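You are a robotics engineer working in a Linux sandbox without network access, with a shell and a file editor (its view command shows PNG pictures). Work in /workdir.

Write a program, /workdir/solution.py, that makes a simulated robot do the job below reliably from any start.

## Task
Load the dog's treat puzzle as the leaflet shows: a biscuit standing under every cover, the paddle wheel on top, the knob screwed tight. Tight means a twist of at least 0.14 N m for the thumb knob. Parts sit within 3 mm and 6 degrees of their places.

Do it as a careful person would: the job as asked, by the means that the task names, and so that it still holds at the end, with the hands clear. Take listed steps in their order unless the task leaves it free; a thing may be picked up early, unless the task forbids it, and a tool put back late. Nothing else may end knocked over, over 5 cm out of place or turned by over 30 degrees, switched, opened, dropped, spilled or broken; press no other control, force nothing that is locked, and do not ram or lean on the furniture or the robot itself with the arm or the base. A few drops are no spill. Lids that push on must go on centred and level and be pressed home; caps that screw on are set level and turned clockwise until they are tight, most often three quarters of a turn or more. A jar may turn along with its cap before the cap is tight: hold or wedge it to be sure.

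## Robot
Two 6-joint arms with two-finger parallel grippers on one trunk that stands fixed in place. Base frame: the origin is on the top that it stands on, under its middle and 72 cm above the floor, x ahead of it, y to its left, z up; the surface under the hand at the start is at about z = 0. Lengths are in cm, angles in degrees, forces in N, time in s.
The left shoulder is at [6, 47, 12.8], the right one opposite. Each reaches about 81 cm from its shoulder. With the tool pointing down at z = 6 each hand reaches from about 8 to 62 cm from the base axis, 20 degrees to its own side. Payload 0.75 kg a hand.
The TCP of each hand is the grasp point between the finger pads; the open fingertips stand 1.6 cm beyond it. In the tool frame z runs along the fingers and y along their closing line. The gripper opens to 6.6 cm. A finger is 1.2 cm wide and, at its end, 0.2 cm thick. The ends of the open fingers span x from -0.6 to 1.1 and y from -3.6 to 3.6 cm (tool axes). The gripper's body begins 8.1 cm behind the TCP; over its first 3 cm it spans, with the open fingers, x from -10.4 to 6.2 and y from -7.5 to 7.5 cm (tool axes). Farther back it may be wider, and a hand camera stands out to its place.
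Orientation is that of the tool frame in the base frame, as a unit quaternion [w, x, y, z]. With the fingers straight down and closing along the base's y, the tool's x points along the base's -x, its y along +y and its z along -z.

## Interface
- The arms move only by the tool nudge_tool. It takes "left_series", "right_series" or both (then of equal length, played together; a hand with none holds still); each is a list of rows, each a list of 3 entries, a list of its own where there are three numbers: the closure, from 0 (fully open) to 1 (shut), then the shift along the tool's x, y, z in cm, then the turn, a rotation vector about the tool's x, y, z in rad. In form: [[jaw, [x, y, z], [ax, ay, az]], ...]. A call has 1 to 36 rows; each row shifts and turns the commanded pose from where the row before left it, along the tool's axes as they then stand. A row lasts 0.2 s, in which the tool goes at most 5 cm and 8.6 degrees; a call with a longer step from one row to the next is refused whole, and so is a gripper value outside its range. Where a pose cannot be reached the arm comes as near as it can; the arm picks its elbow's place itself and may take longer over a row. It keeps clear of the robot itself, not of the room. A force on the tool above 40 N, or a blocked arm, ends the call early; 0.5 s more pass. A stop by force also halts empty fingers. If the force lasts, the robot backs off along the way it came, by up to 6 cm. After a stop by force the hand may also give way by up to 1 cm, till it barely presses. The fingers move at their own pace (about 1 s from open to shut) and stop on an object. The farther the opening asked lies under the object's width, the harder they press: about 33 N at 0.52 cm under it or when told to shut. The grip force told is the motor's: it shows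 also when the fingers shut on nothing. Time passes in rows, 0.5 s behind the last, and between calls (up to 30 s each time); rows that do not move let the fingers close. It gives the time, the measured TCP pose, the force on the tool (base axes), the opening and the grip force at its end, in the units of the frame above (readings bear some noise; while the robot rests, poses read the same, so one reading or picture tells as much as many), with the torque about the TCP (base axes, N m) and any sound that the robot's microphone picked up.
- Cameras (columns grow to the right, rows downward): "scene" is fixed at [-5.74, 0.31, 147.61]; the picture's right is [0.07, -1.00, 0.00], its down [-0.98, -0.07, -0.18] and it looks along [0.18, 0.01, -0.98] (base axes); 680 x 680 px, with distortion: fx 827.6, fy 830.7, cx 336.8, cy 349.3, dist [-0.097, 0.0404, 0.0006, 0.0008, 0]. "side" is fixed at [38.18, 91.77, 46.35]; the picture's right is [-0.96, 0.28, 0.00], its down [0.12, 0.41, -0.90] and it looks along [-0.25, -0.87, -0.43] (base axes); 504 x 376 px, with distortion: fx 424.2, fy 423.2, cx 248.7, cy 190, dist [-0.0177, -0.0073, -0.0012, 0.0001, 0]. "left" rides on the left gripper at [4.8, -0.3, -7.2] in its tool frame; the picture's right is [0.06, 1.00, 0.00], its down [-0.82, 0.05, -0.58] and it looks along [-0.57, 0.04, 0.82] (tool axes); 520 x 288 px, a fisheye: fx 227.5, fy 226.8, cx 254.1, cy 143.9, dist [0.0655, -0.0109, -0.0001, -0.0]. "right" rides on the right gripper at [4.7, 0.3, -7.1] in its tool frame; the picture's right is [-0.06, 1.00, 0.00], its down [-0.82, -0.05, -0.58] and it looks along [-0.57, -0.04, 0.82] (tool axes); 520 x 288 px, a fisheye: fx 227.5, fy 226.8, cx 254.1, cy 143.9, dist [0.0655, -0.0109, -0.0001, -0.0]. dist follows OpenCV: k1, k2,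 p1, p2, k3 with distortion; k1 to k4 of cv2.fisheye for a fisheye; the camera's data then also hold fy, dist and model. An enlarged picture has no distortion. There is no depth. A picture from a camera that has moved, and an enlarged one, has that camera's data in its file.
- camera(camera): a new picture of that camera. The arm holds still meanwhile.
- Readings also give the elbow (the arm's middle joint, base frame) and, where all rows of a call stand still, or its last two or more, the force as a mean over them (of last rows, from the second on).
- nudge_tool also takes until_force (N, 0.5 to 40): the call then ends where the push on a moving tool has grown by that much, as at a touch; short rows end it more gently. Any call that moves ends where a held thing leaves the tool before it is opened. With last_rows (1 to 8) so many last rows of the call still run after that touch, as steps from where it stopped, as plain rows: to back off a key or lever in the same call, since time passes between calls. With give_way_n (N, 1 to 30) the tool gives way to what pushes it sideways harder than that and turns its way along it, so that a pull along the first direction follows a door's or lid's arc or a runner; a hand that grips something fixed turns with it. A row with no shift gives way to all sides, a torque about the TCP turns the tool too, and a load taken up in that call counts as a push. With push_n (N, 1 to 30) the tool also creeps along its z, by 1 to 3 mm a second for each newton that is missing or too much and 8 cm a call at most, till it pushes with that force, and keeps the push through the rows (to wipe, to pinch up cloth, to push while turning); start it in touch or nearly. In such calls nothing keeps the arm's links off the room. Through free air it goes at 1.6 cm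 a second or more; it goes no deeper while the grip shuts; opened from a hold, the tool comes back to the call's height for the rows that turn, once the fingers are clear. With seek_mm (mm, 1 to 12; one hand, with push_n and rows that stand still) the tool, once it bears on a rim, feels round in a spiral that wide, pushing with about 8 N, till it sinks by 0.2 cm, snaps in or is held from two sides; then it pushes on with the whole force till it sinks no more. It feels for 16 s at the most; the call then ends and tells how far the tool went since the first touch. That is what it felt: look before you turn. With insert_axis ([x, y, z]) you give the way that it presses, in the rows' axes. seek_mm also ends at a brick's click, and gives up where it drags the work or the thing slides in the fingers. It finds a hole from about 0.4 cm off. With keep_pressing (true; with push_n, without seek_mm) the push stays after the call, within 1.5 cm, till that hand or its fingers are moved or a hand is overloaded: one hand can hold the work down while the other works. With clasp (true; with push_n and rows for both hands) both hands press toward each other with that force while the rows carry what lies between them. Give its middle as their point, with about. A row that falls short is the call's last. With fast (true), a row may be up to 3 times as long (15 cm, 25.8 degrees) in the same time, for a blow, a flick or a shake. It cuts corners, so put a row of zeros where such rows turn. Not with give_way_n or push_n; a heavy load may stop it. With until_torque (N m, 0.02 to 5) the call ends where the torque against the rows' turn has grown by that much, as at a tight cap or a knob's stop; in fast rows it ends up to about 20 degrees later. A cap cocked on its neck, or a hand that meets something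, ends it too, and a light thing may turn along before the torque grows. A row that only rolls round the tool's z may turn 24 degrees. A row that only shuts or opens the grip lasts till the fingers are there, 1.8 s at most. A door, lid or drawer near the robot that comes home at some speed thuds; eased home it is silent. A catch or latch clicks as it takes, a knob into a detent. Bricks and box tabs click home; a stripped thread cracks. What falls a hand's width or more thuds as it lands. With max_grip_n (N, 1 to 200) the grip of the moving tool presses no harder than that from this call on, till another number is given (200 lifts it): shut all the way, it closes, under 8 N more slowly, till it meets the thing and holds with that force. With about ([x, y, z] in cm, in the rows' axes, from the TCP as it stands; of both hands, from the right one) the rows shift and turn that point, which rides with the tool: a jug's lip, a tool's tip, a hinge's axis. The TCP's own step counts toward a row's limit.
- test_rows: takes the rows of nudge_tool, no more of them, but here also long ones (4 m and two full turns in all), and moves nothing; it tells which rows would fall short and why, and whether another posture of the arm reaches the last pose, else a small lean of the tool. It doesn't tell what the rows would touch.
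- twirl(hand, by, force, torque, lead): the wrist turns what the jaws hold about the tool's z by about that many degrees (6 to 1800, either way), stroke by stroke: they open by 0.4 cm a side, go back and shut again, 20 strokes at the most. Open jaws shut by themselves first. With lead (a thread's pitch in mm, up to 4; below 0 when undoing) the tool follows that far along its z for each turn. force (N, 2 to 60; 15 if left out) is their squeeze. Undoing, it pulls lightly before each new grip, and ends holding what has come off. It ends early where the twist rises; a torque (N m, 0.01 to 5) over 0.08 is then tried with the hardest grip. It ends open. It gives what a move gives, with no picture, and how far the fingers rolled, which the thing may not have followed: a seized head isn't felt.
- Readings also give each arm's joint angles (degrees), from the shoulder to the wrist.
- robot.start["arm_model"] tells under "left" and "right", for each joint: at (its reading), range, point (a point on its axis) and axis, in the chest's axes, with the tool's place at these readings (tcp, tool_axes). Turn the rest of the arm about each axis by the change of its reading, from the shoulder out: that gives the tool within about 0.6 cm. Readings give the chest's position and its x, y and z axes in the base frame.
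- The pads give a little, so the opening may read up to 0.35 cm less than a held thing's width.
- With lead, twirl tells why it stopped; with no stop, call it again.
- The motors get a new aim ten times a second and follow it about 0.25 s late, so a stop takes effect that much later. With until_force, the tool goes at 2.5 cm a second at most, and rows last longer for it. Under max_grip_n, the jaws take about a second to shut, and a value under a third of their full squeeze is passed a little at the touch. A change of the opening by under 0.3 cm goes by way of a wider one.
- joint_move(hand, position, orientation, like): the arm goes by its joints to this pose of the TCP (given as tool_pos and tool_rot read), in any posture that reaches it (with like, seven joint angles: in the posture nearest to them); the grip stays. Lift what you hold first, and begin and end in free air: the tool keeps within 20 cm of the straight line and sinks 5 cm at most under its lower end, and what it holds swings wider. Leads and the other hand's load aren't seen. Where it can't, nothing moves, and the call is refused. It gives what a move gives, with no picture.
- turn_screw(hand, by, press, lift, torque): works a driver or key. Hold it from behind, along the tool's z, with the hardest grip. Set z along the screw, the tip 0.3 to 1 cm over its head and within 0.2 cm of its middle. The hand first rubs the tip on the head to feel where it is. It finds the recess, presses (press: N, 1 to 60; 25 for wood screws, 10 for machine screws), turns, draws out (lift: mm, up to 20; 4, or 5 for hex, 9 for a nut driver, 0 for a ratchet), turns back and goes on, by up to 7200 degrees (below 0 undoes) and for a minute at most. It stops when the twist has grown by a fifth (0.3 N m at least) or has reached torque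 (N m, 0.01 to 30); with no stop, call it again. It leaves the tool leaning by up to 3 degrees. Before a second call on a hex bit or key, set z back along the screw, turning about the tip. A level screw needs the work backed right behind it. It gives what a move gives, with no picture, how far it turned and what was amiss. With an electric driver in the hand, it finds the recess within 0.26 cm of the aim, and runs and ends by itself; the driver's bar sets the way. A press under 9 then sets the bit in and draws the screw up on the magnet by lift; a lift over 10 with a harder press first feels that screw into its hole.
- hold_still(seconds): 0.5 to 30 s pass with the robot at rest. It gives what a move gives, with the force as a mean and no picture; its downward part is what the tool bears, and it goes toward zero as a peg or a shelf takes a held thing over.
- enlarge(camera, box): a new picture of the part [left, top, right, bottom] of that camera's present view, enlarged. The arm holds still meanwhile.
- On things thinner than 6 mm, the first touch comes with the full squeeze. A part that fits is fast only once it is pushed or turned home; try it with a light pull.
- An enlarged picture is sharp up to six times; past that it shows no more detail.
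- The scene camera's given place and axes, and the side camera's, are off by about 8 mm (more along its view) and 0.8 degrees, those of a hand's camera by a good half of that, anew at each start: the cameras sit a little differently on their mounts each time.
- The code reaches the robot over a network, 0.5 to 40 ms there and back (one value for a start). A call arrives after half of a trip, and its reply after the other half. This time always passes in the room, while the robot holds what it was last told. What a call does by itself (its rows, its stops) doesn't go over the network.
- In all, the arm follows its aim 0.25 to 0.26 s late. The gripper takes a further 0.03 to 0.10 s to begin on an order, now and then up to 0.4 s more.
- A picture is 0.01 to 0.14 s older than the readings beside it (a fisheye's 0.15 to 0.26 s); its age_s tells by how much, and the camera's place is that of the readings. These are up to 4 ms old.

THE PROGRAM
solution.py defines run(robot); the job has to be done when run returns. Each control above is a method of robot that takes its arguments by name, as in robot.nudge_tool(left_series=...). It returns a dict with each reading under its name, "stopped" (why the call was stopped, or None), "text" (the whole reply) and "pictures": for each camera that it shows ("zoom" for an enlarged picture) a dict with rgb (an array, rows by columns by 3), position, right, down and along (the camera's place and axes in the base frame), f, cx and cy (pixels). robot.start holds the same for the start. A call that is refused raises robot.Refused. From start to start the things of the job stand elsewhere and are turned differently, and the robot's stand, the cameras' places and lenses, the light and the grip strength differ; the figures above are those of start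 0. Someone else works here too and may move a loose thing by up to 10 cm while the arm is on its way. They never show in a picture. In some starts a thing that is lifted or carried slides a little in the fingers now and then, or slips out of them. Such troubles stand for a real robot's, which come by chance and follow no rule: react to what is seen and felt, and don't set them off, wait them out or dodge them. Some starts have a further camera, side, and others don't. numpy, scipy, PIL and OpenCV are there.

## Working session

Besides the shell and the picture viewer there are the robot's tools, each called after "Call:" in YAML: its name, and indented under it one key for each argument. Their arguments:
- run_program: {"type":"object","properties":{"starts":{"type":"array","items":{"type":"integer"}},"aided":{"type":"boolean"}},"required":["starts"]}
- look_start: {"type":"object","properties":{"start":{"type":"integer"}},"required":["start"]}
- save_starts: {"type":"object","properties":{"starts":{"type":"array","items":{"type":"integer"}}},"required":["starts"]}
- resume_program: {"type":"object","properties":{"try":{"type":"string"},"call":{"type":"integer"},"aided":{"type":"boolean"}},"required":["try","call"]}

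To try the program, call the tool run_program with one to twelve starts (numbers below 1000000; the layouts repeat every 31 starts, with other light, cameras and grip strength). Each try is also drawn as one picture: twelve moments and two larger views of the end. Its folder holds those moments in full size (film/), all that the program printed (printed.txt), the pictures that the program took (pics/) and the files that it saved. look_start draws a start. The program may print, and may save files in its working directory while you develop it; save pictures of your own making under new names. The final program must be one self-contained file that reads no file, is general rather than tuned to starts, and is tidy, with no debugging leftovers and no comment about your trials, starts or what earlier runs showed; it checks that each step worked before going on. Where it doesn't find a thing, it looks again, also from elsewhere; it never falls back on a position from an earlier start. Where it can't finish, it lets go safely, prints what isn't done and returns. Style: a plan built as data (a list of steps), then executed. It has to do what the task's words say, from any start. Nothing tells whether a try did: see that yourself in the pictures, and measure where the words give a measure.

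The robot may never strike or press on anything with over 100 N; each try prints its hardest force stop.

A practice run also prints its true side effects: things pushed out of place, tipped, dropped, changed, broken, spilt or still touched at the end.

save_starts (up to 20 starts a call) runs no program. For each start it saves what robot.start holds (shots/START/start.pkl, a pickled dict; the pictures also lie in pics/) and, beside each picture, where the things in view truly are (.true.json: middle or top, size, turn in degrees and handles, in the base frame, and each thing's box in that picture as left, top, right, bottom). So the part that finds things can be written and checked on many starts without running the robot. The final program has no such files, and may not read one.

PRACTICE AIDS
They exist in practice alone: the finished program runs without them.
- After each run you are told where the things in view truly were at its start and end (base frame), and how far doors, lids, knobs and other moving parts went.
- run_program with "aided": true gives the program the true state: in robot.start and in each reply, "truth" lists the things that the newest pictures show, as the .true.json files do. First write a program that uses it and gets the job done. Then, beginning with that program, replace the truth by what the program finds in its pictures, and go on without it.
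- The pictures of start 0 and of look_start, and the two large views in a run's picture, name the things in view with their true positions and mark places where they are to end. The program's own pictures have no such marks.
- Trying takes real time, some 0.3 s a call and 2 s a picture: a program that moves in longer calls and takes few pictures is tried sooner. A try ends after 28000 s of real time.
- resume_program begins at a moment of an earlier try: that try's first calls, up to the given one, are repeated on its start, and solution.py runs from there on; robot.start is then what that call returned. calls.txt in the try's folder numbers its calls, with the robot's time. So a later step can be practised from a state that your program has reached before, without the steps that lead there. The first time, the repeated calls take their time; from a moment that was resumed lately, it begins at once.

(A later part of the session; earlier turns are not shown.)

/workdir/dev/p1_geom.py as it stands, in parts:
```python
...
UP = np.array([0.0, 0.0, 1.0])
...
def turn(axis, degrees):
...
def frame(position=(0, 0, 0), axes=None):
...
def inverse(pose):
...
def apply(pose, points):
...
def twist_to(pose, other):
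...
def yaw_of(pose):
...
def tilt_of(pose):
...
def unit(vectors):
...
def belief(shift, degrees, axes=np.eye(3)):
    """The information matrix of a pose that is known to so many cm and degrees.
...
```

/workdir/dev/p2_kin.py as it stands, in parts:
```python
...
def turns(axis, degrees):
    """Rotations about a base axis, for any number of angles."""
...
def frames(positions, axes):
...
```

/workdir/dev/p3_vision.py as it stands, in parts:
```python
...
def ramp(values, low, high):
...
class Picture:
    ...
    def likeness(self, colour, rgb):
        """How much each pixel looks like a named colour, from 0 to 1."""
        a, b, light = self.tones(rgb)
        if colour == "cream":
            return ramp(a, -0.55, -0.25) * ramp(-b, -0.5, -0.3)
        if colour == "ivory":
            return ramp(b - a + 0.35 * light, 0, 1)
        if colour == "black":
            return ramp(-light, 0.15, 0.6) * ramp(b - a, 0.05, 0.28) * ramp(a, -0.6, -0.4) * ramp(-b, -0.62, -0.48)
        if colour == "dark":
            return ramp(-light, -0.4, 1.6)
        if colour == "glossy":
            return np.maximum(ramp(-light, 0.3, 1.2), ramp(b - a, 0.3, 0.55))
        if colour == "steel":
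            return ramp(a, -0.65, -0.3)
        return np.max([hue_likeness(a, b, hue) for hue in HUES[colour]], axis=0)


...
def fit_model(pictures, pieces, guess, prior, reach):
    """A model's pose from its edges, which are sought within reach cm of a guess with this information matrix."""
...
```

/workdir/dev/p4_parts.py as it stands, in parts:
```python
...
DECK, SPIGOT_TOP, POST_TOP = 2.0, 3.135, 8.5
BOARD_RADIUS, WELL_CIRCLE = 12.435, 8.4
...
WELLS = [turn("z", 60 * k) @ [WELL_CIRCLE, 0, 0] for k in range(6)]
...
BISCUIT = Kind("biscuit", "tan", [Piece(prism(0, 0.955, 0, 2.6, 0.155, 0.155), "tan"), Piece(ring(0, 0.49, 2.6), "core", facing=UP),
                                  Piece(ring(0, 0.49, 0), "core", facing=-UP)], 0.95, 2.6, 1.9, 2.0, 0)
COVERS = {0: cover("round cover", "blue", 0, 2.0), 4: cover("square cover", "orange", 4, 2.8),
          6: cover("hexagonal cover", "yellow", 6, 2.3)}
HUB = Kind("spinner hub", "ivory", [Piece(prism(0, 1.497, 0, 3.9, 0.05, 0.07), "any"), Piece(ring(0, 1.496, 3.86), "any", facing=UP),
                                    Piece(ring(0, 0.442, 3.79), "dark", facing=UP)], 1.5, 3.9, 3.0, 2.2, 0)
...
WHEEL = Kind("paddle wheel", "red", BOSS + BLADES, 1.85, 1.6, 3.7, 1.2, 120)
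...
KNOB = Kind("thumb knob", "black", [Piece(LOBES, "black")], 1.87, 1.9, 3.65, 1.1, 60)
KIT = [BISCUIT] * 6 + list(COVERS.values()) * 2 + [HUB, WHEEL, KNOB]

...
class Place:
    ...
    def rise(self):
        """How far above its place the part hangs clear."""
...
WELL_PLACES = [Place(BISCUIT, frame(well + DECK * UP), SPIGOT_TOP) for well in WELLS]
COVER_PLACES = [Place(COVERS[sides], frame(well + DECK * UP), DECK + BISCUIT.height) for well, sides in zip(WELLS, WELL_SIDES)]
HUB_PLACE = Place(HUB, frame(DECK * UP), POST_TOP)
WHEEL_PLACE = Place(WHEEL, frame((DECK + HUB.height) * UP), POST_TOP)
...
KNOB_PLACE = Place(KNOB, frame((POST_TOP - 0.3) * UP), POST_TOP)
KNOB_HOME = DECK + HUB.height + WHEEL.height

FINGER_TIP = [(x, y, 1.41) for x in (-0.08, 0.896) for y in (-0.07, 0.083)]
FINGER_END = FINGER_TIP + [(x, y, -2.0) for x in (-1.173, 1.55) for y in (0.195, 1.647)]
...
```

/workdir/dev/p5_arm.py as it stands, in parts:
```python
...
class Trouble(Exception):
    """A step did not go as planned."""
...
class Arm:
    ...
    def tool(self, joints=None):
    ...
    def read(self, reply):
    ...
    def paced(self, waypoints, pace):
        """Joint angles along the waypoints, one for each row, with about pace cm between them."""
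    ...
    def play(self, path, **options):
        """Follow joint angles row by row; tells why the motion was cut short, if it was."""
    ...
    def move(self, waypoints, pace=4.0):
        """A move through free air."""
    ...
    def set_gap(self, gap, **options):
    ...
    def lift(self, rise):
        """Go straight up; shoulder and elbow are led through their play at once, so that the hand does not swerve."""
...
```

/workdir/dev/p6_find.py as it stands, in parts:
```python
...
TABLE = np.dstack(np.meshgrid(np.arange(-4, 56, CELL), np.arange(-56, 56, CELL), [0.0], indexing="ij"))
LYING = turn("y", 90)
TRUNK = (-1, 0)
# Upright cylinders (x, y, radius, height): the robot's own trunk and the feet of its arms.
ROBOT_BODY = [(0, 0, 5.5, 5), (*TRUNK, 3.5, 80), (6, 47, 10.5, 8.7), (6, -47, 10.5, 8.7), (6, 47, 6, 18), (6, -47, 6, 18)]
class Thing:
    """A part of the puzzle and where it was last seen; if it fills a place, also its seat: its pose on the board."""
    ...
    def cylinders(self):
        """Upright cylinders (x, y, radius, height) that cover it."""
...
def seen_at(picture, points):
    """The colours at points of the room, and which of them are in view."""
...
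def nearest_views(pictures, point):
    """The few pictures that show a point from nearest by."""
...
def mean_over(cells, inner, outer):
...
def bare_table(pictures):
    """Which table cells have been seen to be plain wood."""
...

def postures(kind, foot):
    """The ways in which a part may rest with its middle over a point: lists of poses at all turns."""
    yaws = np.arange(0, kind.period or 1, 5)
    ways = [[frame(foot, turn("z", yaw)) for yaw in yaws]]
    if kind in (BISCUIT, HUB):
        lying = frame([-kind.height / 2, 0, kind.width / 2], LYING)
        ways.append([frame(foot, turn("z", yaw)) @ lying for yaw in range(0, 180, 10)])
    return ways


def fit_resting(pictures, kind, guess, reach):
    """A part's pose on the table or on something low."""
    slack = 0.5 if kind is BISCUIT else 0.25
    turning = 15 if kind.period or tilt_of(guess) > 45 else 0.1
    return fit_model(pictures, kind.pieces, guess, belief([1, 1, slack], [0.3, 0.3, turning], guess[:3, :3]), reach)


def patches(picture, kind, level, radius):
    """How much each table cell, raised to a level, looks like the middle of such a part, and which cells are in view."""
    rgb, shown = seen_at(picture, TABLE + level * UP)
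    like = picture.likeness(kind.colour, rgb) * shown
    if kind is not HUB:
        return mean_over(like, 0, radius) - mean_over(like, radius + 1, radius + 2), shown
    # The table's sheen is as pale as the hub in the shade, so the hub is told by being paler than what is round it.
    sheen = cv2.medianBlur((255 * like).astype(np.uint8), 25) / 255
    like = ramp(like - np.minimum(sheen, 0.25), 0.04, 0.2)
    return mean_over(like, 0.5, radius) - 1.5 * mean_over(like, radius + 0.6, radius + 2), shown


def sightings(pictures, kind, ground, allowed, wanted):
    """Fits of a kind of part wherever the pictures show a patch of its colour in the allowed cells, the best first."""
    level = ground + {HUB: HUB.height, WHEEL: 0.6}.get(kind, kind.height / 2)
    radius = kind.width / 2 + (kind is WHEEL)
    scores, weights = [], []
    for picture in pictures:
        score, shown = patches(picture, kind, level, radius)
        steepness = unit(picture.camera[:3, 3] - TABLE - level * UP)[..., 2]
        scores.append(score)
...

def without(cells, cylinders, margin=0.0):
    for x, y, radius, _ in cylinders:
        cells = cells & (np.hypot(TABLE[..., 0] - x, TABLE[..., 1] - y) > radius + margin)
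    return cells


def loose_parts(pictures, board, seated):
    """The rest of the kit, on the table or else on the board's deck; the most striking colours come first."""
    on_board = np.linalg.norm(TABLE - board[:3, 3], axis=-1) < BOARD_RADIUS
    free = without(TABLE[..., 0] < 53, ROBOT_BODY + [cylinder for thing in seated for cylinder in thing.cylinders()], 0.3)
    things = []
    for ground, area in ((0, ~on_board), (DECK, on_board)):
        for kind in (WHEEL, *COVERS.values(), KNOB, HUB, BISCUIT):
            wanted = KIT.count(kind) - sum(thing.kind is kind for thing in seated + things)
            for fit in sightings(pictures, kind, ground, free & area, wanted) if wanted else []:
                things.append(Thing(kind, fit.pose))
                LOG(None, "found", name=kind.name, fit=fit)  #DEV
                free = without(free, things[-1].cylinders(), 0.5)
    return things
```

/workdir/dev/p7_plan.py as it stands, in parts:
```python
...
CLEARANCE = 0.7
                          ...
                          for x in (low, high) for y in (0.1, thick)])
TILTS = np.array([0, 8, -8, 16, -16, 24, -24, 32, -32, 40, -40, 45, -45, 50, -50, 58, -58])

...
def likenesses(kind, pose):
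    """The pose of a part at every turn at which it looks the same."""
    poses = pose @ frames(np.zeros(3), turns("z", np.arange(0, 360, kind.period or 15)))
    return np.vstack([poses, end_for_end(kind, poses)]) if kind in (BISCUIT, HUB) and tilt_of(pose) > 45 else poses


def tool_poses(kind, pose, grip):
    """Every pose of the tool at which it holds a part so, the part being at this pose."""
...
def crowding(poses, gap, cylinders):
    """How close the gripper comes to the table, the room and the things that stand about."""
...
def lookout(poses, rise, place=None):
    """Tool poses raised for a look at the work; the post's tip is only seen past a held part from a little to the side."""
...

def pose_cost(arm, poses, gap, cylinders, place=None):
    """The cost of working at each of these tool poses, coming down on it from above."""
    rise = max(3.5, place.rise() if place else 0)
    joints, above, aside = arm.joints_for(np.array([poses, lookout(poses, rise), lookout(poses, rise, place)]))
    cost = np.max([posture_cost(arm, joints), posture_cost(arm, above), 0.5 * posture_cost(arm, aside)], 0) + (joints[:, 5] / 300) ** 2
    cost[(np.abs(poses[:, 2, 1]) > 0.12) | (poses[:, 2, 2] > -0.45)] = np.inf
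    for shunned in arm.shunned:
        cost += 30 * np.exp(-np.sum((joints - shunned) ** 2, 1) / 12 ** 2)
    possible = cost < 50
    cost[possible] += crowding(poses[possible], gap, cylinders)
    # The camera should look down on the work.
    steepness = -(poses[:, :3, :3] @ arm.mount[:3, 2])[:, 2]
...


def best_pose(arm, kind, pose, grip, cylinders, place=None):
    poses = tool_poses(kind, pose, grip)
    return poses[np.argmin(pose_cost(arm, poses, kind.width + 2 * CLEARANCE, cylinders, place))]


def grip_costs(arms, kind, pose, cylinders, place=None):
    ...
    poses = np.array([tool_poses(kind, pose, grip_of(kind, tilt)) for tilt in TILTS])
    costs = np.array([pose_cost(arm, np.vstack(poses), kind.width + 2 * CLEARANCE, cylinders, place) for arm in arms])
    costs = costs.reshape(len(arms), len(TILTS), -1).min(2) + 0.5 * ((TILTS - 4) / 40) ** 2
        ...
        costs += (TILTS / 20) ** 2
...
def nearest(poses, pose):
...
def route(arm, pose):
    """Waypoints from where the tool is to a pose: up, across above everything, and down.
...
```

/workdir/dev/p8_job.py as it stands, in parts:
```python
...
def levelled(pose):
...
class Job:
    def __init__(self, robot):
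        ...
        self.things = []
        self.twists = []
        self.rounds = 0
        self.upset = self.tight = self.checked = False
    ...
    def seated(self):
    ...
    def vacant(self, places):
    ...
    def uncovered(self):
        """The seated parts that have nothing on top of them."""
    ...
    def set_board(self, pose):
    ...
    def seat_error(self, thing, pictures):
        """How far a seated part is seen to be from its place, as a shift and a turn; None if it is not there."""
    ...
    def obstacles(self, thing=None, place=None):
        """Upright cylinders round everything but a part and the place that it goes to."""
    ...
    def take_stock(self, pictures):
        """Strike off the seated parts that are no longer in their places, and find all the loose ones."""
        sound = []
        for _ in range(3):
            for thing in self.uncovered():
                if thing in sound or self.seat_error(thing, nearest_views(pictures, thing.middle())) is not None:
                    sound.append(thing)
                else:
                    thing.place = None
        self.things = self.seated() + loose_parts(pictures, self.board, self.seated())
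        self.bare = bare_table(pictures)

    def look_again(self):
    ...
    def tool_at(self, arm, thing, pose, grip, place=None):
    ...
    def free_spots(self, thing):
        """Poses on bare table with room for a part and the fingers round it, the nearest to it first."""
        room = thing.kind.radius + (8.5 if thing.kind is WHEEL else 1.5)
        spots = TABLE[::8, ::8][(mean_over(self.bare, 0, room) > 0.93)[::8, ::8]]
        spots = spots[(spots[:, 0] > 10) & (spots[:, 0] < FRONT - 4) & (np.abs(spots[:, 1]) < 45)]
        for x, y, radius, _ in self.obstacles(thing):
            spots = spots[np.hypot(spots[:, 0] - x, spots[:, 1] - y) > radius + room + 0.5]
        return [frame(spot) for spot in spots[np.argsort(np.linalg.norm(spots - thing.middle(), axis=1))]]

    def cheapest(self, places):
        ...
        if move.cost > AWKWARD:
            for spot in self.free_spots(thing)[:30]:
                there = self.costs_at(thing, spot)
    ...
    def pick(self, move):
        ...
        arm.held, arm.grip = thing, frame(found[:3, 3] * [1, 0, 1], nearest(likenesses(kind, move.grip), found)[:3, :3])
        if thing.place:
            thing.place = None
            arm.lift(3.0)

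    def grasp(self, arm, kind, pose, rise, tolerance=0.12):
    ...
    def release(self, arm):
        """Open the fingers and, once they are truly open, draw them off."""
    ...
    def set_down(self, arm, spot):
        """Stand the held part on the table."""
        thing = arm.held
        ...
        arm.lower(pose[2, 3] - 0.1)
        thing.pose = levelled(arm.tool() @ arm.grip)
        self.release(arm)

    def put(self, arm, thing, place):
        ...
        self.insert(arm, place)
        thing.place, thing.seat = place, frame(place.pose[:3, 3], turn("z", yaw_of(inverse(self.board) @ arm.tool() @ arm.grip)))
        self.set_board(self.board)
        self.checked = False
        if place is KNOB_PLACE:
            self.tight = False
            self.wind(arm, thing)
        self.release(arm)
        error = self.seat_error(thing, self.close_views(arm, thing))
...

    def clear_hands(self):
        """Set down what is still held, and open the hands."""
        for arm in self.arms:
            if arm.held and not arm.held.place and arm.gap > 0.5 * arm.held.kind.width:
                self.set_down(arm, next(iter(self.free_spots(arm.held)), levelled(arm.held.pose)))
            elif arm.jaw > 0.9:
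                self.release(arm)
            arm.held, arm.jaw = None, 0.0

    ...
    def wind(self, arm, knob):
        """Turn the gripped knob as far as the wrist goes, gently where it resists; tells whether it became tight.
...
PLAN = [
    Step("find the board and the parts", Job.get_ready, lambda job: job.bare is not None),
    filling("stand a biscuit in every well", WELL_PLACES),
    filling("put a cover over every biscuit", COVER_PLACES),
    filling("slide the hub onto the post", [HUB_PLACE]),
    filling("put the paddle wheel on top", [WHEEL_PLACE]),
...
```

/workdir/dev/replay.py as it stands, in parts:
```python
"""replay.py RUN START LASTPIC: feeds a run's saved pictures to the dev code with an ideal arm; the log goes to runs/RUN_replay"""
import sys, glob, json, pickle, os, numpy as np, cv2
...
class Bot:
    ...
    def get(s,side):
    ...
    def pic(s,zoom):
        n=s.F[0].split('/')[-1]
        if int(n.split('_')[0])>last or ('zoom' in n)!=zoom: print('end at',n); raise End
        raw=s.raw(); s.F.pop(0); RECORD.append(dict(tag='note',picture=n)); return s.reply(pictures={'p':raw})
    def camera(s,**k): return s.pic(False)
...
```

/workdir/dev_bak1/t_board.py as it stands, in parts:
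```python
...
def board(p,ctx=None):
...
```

View /workdir/m.png

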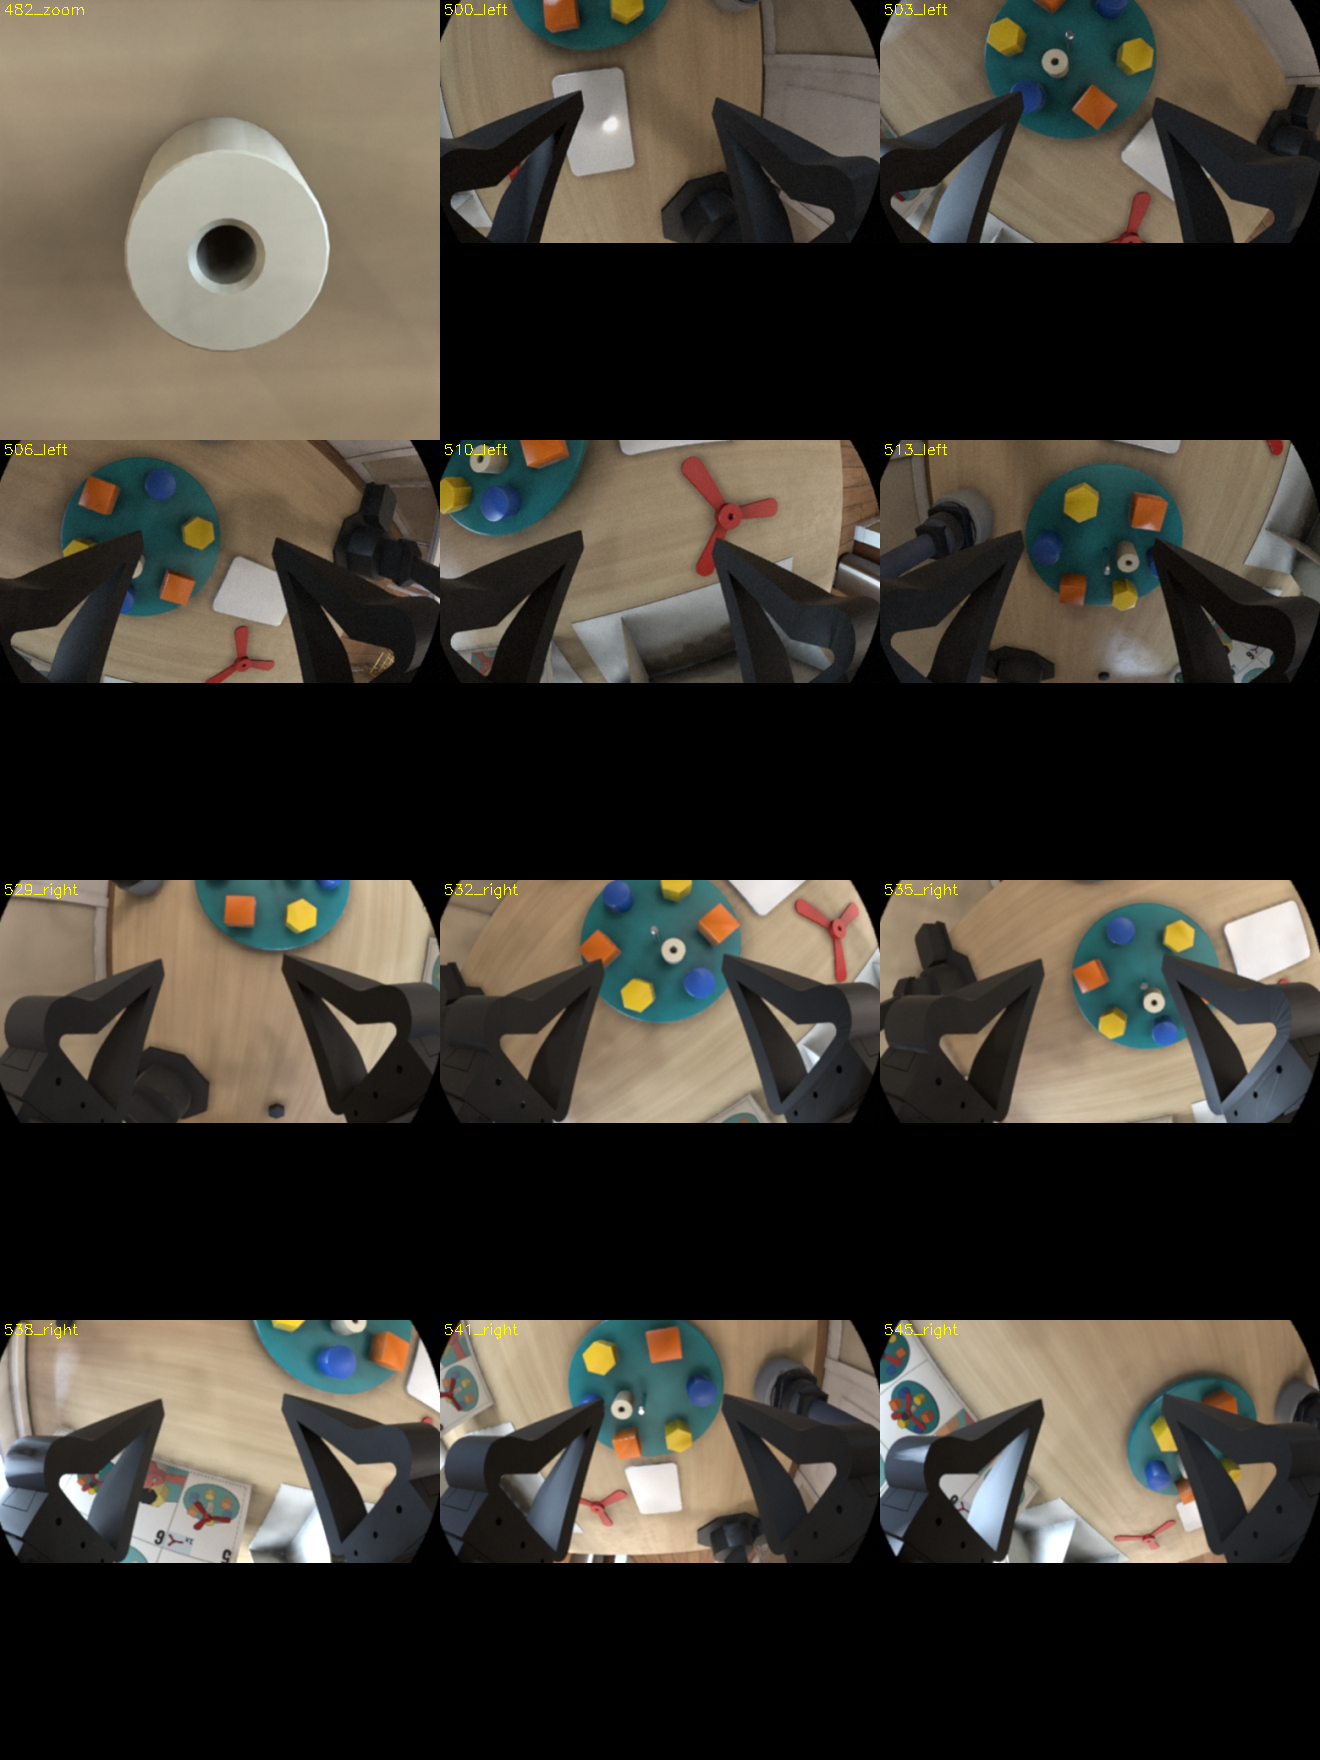

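```bash
cd /workdir; rm -rf dev_bak2; cp -r dev dev_bak2; cd dev; cat > v.py <<'E'
def rep(f,a,b):
    s=open(f).read(); assert s.count(a)==1,(f,a,s.count(a)); open(f,'w').write(s.replace(a,b))
# --- colour
rep('p3_vision.py','''            return ramp(b - a + 0.35 * light, 0, 1)
''','''            return ramp(b - a + 0.35 * light, 0, 1) * self.likeness("cream", rgb)
''')
# --- parts
rep('p4_parts.py','''KIT = [BISCUIT] * 6''','''RODS = (BISCUIT, HUB)
KIT = [BISCUIT] * 6''')
rep('p4_parts.py','''KNOB_HOME = DECK + HUB.height + WHEEL.height
''','''KNOB_HOME = DECK + HUB.height + WHEEL.height
PLACES = WELL_PLACES + COVER_PLACES + [HUB_PLACE, WHEEL_PLACE, KNOB_PLACE]
''')
# --- finding
f='p6_find.py'
rep(f,'''def postures(kind, foot):''','''def lying(kind, foot, yaw):
    """The pose of a rod on its side, with its middle over a point."""
    return frame(foot, turn("z", yaw)) @ frame([-kind.height / 2, 0, kind.width / 2], turn("y", 90))


def postures(kind, foot):''')
rep(f,'''LYING = turn("y", 90)
''','')
rep(f,'''    if kind in (BISCUIT, HUB):
        lying = frame([-kind.height / 2, 0, kind.width / 2], LYING)
        ways.append([frame(foot, turn("z", yaw)) @ lying for yaw in range(0, 180, 10)])
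''','''    if kind in RODS:
        ways.append([lying(kind, foot, yaw) for yaw in range(0, 180, 10)])
''')
s=open(f).read()
a=s.index('def fit_resting'); b=s.index('def patches')
s=s[:a]+'''def fit_resting(pictures, kind, guess, reach):
    """A part's pose on the table or on something low; only one that is propped up has a free lean."""
    leaning = 5 if 3 < tilt_of(guess) < 87 else 0.3
    slack = 0.5 if kind is BISCUIT else 0.25
    turning = 15 if kind.period or tilt_of(guess) > 45 else 0.1
    return fit_model(pictures, kind.pieces, guess, belief([1, 1, slack], [leaning, leaning, turning], guess[:3, :3]), reach)


'''+s[b:]
a=s.index('def sightings'); b=s.index('def without')
s=s[:a]+'''def patch_map(pictures, kind, level):
    """The patches of a part's colour as all pictures show them, how much each picture tells of each cell, and a patch's radius."""
    radius = kind.width / 2 + (kind is WHEEL)
    scores, weights = [], []
    for picture in pictures:
        score, shown = patches(picture, kind, level, radius)
        steepness = unit(picture.camera[:3, 3] - TABLE - level * UP)[..., 2]
        scores.append(score)
        weights.append(ramp(steepness, 0.4, 0.9) ** 2 * (mean_over(shown, 0, radius + 0.4) > 0.9))
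    weights = np.array(weights)
    return np.sum(scores * weights, 0) / (weights.sum(0) + 0.2), weights, radius


def hues_within(picture, kind, poses):
    """For each pose of a part, how much the points just within it show its colour, and which of them are in view."""
    inner = np.vstack([0.9 * piece.corners[::3] + 0.1 * piece.corners.mean(0) for piece in kind.pieces])
    rgb, shown = seen_at(picture, np.array([apply(pose, inner) for pose in poses]))
    return picture.likeness(kind.colour, rgb), shown


def sightings(pictures, kind, ground, allowed, wanted):
    """Fits of a kind of part wherever the pictures show a patch of its colour in the allowed cells, the best first."""
    score, weights, radius = patch_map(pictures, kind, ground + {HUB: HUB.height, WHEEL: 0.6}.get(kind, kind.height / 2))
    score *= allowed
    fits = []
    for _ in range(wanted + 12):
        cell = np.unravel_index(np.argmax(score), score.shape)
        if score[cell] < 0.15:
            break
        order = np.argsort(-weights[:, cell[0], cell[1]])
        views = [pictures[i] for i in order[:3] if weights[i][cell] > 0.15 * weights[order[0]][cell]]
        tries = []
        for poses in postures(kind, TABLE[cell] + ground * UP):
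            fill = sum(np.sum(np.multiply(*hues_within(view, kind, poses)), 1) for view in views)
            tries.append(fit_resting(views, kind, poses[np.argmax(fill)], 0.8))
        fits.append(max(tries, key=lambda fit: fit.share))
        score *= np.linalg.norm(TABLE - TABLE[cell], axis=-1) > 1.8 * radius
        if sum(fit.share > 0.7 for fit in fits) >= wanted:
            break
    return sorted((fit for fit in fits if fit.seen > 20), key=lambda fit: -fit.share)[:wanted]


def fit_propped(views, kind, middle):
    """A part's pose near a point, leaning any way: the poses that lie best on its colour are varied ever more finely."""
    random, centring = np.random.default_rng(0), frame(-UP * kind.height / 2)
    yaw, lean, roll = random.uniform(0, [360, 90 if kind in RODS else 35, 360], (2500, 3)).T
    poses = frames(middle + random.normal(0, 0.8, (len(yaw), 3)), turns("z", yaw) @ turns("y", lean) @ turns("z", roll))
    for spread in np.geomspace(0.6, 0.08, 8):
        fill = 0
        for view in views:
            like, shown = hues_within(view, kind, poses @ centring)
            fill += np.sum((ramp(like, 0.04, 0.2 if kind is HUB else 0.6) - 0.6) * shown, 1)
        best = poses[np.argsort(-fill)[:30]]
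        shifts, swings = random.normal(0, spread, (2, 600, 3))
        poses = np.vstack([best, np.repeat(best, 20, 0) @ frames(shifts, Rotation.from_rotvec(0.3 * swings).as_matrix())])
    return max((fit_model(views, kind.pieces, pose @ centring, belief(1, 10), 0.5) for pose in best[:30:6]), key=lambda fit: fit.share)


def fallen_sightings(pictures, kind, allowed):
    """Fits of a part that may have come to rest on top of other things or against them."""
    levels = np.arange(1, 9, 1.5)
    scores = allowed * np.array([patch_map(pictures, kind, level)[0] for level in levels])
    fits = []
    while scores.max() > 0.1 and len(fits) < 8 and all(fit.share < 0.8 for fit in fits):
        level, row, column = np.unravel_index(np.argmax(scores), scores.shape)
        middle = TABLE[row, column] + levels[level] * UP
        fits.append(fit_propped(nearest_views(pictures, middle), kind, middle))
        scores *= np.linalg.norm(TABLE - TABLE[row, column], axis=-1) > kind.width
    return [fit for fit in fits if fit.seen > 20 and -0.6 < fit.pose[2, 3] < POST_TOP + 0.5]


'''+s[b:]
a=s.index('def loose_parts')
s=s[:a]+'''def loose_parts(pictures, board, seated, astray):
    """The rest of the kit, on the table or else on the board's deck; the most striking colours come first.

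    The kinds that have gone astray are also sought in every other pose, unless they are plainly seen to rest flat."""
    on_board = np.linalg.norm(TABLE - board[:3, 3], axis=-1) < BOARD_RADIUS
    room = without(TABLE[..., 0] < 53, ROBOT_BODY, 0.3)
    free = without(room, [cylinder for thing in seated for cylinder in thing.cylinders()], 0.3)
    deck = without(on_board, [(*apply(board, well)[:2], 1.6, SPIGOT_TOP) for well in WELLS])
    things = []
    for ground, area in ((0, ~on_board), (DECK, deck)):
        for kind in (WHEEL, *COVERS.values(), KNOB, HUB, BISCUIT):
            wanted = KIT.count(kind) - sum(thing.kind is kind for thing in seated + things)
            for fit in sightings(pictures, kind, ground, free & area, wanted) if wanted else []:
                if fit.share > (0.8 if kind in astray else 0.55):
                    things.append(Thing(kind, fit.pose))
                    LOG(None, "found", name=kind.name, fit=fit)  #DEV
                    free = without(free, things[-1].cylinders(), 0.5)
    for kind in astray:
        kin = [thing for thing in seated + things if thing.kind is kind]
        if len(kin) < KIT.count(kind):
            fits = fallen_sightings(pictures, kind, without(room, [cylinder for thing in kin for cylinder in thing.cylinders()], 1.0))
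            LOG(None, "note", fallen=kind.name, fits=[(f.pose[:3, 3].round(1).tolist(), round(tilt_of(f.pose)), round(f.share, 2), f.seen) for f in fits])  #DEV
            things += [Thing(kind, fit.pose) for fit in sorted(fits, key=lambda fit: fit.share)[-1:] if fit.share > 0.55]
    return things
'''
open(f,'w').write(s)
# --- planning
f='p7_plan.py'
rep(f,"50, -50, 58, -58])","50, -50, 58, -58, 90, -90])")
rep(f,"if kind in (BISCUIT, HUB) and tilt_of(pose) > 45","if kind in RODS and tilt_of(pose) > 45")
rep(f,"def pose_cost(arm, poses, gap, cylinders, place=None):","def pose_cost(arm, kind, poses, cylinders, place=None):")
rep(f,"    cost[(np.abs(poses[:, 2, 1]) > 0.12) | (poses[:, 2, 2] > -0.45)] = np.inf\n",
"    # The fingers close along a level line wherever a part's round body leaves that choice.\n    cost[(np.abs(poses[:, 2, 1]) > (0.6 if kind.period else 0.12)) | (poses[:, 2, 2] > -0.45)] = np.inf\n")
rep(f,"crowding(poses[possible], gap, cylinders)","crowding(poses[possible], kind.width + 2 * CLEARANCE, cylinders)")
rep(f,"pose_cost(arm, poses, kind.width + 2 * CLEARANCE, cylinders, place))]","pose_cost(arm, kind, poses, cylinders, place))]")
rep(f,"pose_cost(arm, np.vstack(poses), kind.width + 2 * CLEARANCE, cylinders, place)","pose_cost(arm, kind, np.vstack(poses), cylinders, place)")
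# --- job
f='p8_job.py'
rep(f,'''        self.twists = []
        self.rounds''','''        self.astray = set()
        self.twists = []
        self.rounds''')
rep(f,'''        sound = []
        for _ in range(3):
            for thing in self.uncovered():
                if thing in sound or self.seat_error(thing, nearest_views(pictures, thing.middle())) is not None:
                    sound.append(thing)
                else:
                    thing.place = None
        self.things = self.seated() + loose_parts(pictures, self.board, self.seated())
        self.bare = bare_table(pictures)
''','''        # A fallen wheel may hide the others, whose check then waits till it is in its place.
        sound = self.seated() if WHEEL in self.astray and self.vacant([WHEEL_PLACE]) else []
        for _ in range(3):
            for thing in self.uncovered():
                if thing in sound or self.seat_error(thing, nearest_views(pictures, thing.middle())) is not None:
                    sound.append(thing)
                else:
                    thing.place = None
                    self.astray.add(thing.kind)
        self.things = self.seated() + loose_parts(pictures, self.board, self.seated(), self.astray)
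        self.bare = bare_table(pictures)
        for thing in self.things:
            if thing.kind in self.astray and not thing.place:
                self.seat_if_home(thing)

    def seat(self, thing, place, pose):
        """Note that a part fills a place, turned as in this pose."""
        thing.place, thing.seat = place, frame(place.pose[:3, 3], turn("z", yaw_of(inverse(self.board) @ pose)))
        self.set_board(self.board)
        self.checked = False
        self.tight = self.tight and place is not KNOB_PLACE

    def seat_if_home(self, thing):
        """A part that has fallen squarely into its place stays there."""
        for place in self.vacant([place for place in PLACES if place.kind is thing.kind]):
            error = twist_to(nearest(likenesses(thing.kind, self.board @ place.pose), thing.pose), thing.pose)
            turned = thing.kind is WHEEL and abs(error[5]) > np.radians(4)
            if np.hypot(*error[:2]) < 0.5 and error[2] < 0.35 and tilt_of(thing.pose) < 5 and not turned:
                return self.seat(thing, place, thing.pose)
''')
rep(f,'''        thing.place, thing.seat = place, frame(place.pose[:3, 3], turn("z", yaw_of(inverse(self.board) @ arm.tool() @ arm.grip)))
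        self.set_board(self.board)
        self.checked = False
        if place is KNOB_PLACE:
            self.tight = False
            self.wind(arm, thing)
''','''        self.seat(thing, place, arm.tool() @ arm.grip)
        if place is KNOB_PLACE:
            self.wind(arm, thing)
''')
rep(f,'''the nearest to it first."""
        room''','''the nearest to it first.

        A rod that has been taken up from its side may also be laid down so."""
        room''')
rep(f,'''        return [frame(spot) for spot in spots[np.argsort(np.linalg.norm(spots - thing.middle(), axis=1))]]
''','''        spots = spots[np.argsort(np.linalg.norm(spots - thing.middle(), axis=1))][:30]
        fallen = thing.kind in self.astray and tilt_of(thing.pose) > 45
        return [frame(spot) for spot in spots] + [lying(thing.kind, spot, 45 * k) for k, spot in enumerate(spots) if fallen]
''')
rep(f,"for spot in self.free_spots(thing)[:30]:","for spot in self.free_spots(thing):")
rep(f,'''        if thing.place:
            thing.place = None
            arm.lift(3.0)
''','''        thing.place = None
        if move.place and np.hypot(*(thing.pose - self.board)[:2, 3]) < BOARD_RADIUS:
            arm.lift(max(3.0, move.place.threshold + 0.4 - thing.pose[2, 3]))
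''')
rep(f,'"""Stand the held part on the table."""','"""Leave the held part on the table."""')
rep(f,"        thing.pose = levelled(arm.tool() @ arm.grip)\n","        thing.pose = spot if tilt_of(spot) > 45 else levelled(arm.tool() @ arm.grip)\n")
rep(f,'''    def clear_hands(self):
        """Set down what is still held, and open the hands."""
        for arm in self.arms:
            if arm.held and not arm.held.place and arm.gap > 0.5 * arm.held.kind.width:
                self.set_down(arm, next(iter(self.free_spots(arm.held)), levelled(arm.held.pose)))
            elif arm.jaw > 0.9:
                self.release(arm)
''','''    def easy_spot(self, arm):
        """The nearest spot where the held part is easily left; if there is none, the one that it came from."""
        thing, around = arm.held, self.obstacles(arm.held)
        return min(self.free_spots(thing) or [thing.pose],
                   key=lambda spot: max(1, pose_cost(arm, thing.kind, tool_poses(thing.kind, spot, arm.grip), around).min()))

    def clear_hands(self):
        """Set down what is still held, note what has slipped out, and open the hands."""
        for arm in self.arms:
            if arm.held and arm.gap < 0.5 * arm.held.kind.width:
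                self.astray.add(arm.held.kind)
                arm.held = None
            if arm.held and not arm.held.place:
                self.set_down(arm, self.easy_spot(arm))
            elif arm.jaw > 0.9:
                self.release(arm)
''')
# replay: a wide picture where a close one was due means that the part slipped out
rep('replay.py','''        if int(n.split('_')[0])>last or ('zoom' in n)!=zoom: print('end at',n); raise End
''','''        if int(n.split('_')[0])<=last and zoom and 'zoom' not in n and any(a.held for a in s.job.arms):
            for a in s.job.arms:
                if a.held: a.gap=0; s.r[a.side+'_finger_gap']=0
            raise Trouble('slip')
        if int(n.split('_')[0])>last or ('zoom' in n)!=zoom: print('end at',n); raise End
''')
E
python v.py; export OMP_NUM_THREADS=1 OPENBLAS_NUM_THREADS=1; (time timeout 500 python replay.py 026_start506 506 560) 2>&1 | tail -8; python tl.py 026_start506_replay 0 9999 1 | grep "CHOOSE\|TROUBLE\|calib\|found\|fallen" | cut -c1-170 | tail -9
```

```text
Setback at 'slide the hub onto the post': slip
end at 552_left.png

real	1m7.915s
user	1m6.763s
sys	0m0.781s
507 CHOOSE round cover right cost 0.4 tilt 8 at [ 24.2 -35.5  -0. ] lean 0 -> [14.7 -2. ] relay False
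585 CHOOSE hexagonal cover right cost 2.1 tilt 16 at [ 45.4 -27.5   0.1] lean 0 -> [18.8  5.4] relay False
625 CHOOSE square cover left cost 2.5 tilt 16 at [45.4 -0.7  0. ] lean 0 -> [27.2  5.6] relay False
668 CHOOSE spinner hub right cost 0.8 tilt 8 at [ 43.5 -16.9   0.2] lean 0 -> [23.1 -1.7] relay False
684 TROUBLE slip
759   found paddle wheel [41.23 26.45 -0.01] share 0.87
761   found thumb knob [ 31.1  -46.43  -0.02] share 1.00
790   found spinner hub [26.09 -1.39  1.87] share 0.96
791 CHOOSE spinner hub right cost 0.1 tilt 0 at [26.1 -1.4  1.9] lean 0 -> [23.  -1.7] relay False
```

```bash
cd /workdir/dev; cat > v.py <<'E'
def rep(f,a,b):
    s=open(f).read(); assert s.count(a)==1,(f,a,s.count(a)); open(f,'w').write(s.replace(a,b))
f='p6_find.py'
rep(f,'''    things = []
    for ground, area''','''    things, doubtful = [], {kind: [] for kind in astray}
    for ground, area''')
rep(f,'''                    free = without(free, things[-1].cylinders(), 0.5)
    for kind in astray:
''','''                    free = without(free, things[-1].cylinders(), 0.5)
                elif kind in astray:
                    doubtful[kind].append(fit)
    for kind, fits in doubtful.items():
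''')
rep(f,"            fits = fallen_sightings(","            fits += fallen_sightings(")
E
python v.py; cat > exp_drop.py <<'E'
# practice only: lets parts go over the board, to try the recovery
import zlib
PLAN[:] = [PLAN[i] for i in (0, 2, 3, 4, 5)]
MOST_SETBACKS = 4
_insert, _init = Job.insert, Job.__init__
def init(self, robot):
    _init(self, robot)
    self.rng = np.random.default_rng(zlib.crc32(str(robot.start["left_tool_pos"]).encode()) + SALT)
    self.drops = [HUB, WHEEL, [HUB, WHEEL, WHEEL, KNOB][self.rng.integers(4)]]
    if KNOB not in self.drops: PLAN.pop()
def insert(self, arm, place):
    kind = arm.held.kind
    if kind not in self.drops:
        return _insert(self, arm, place)
    self.drops.remove(kind)
    pose = self.tool_at(arm, arm.held, self.board @ place.pose, arm.grip, place)
    path = arm.paced(route(arm, lookout(pose, place.rise() + 0.4, place)), 2.0)
    far = np.array([np.hypot(*(arm.tool(q) @ arm.grip - self.board)[:2, 3]) for q in path])
    r = self.rng.uniform(1, 16 if kind is WHEEL else 11)
    k = max(1, int(np.argmax(far < r)) if (far < r).any() else len(path))
    arm.play(path[:k])
    at = (arm.tool() @ arm.grip)[:3, 3]
    arm.set_gap(6.6); arm.set_gap(0)
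    print("DROP", kind.name, "from", (at - self.board[:3, 3]).round(1))
    LOG(None, "note", drop=kind.name)
    raise Trouble("dropped on purpose")
Job.__init__, Job.insert = init, insert
E
cat > ../solution.py <<'E'
import glob
SALT = 0
for _f in sorted(glob.glob("/workdir/dev/p[0-9]_*.py")) + ["/workdir/dev/exp_drop.py"]:
    exec(compile(open(_f).read(), _f, "exec"))
E
cd ..; python -c "import solution; print(len(solution.PLAN))"; nproc
```

```text
5
2
```

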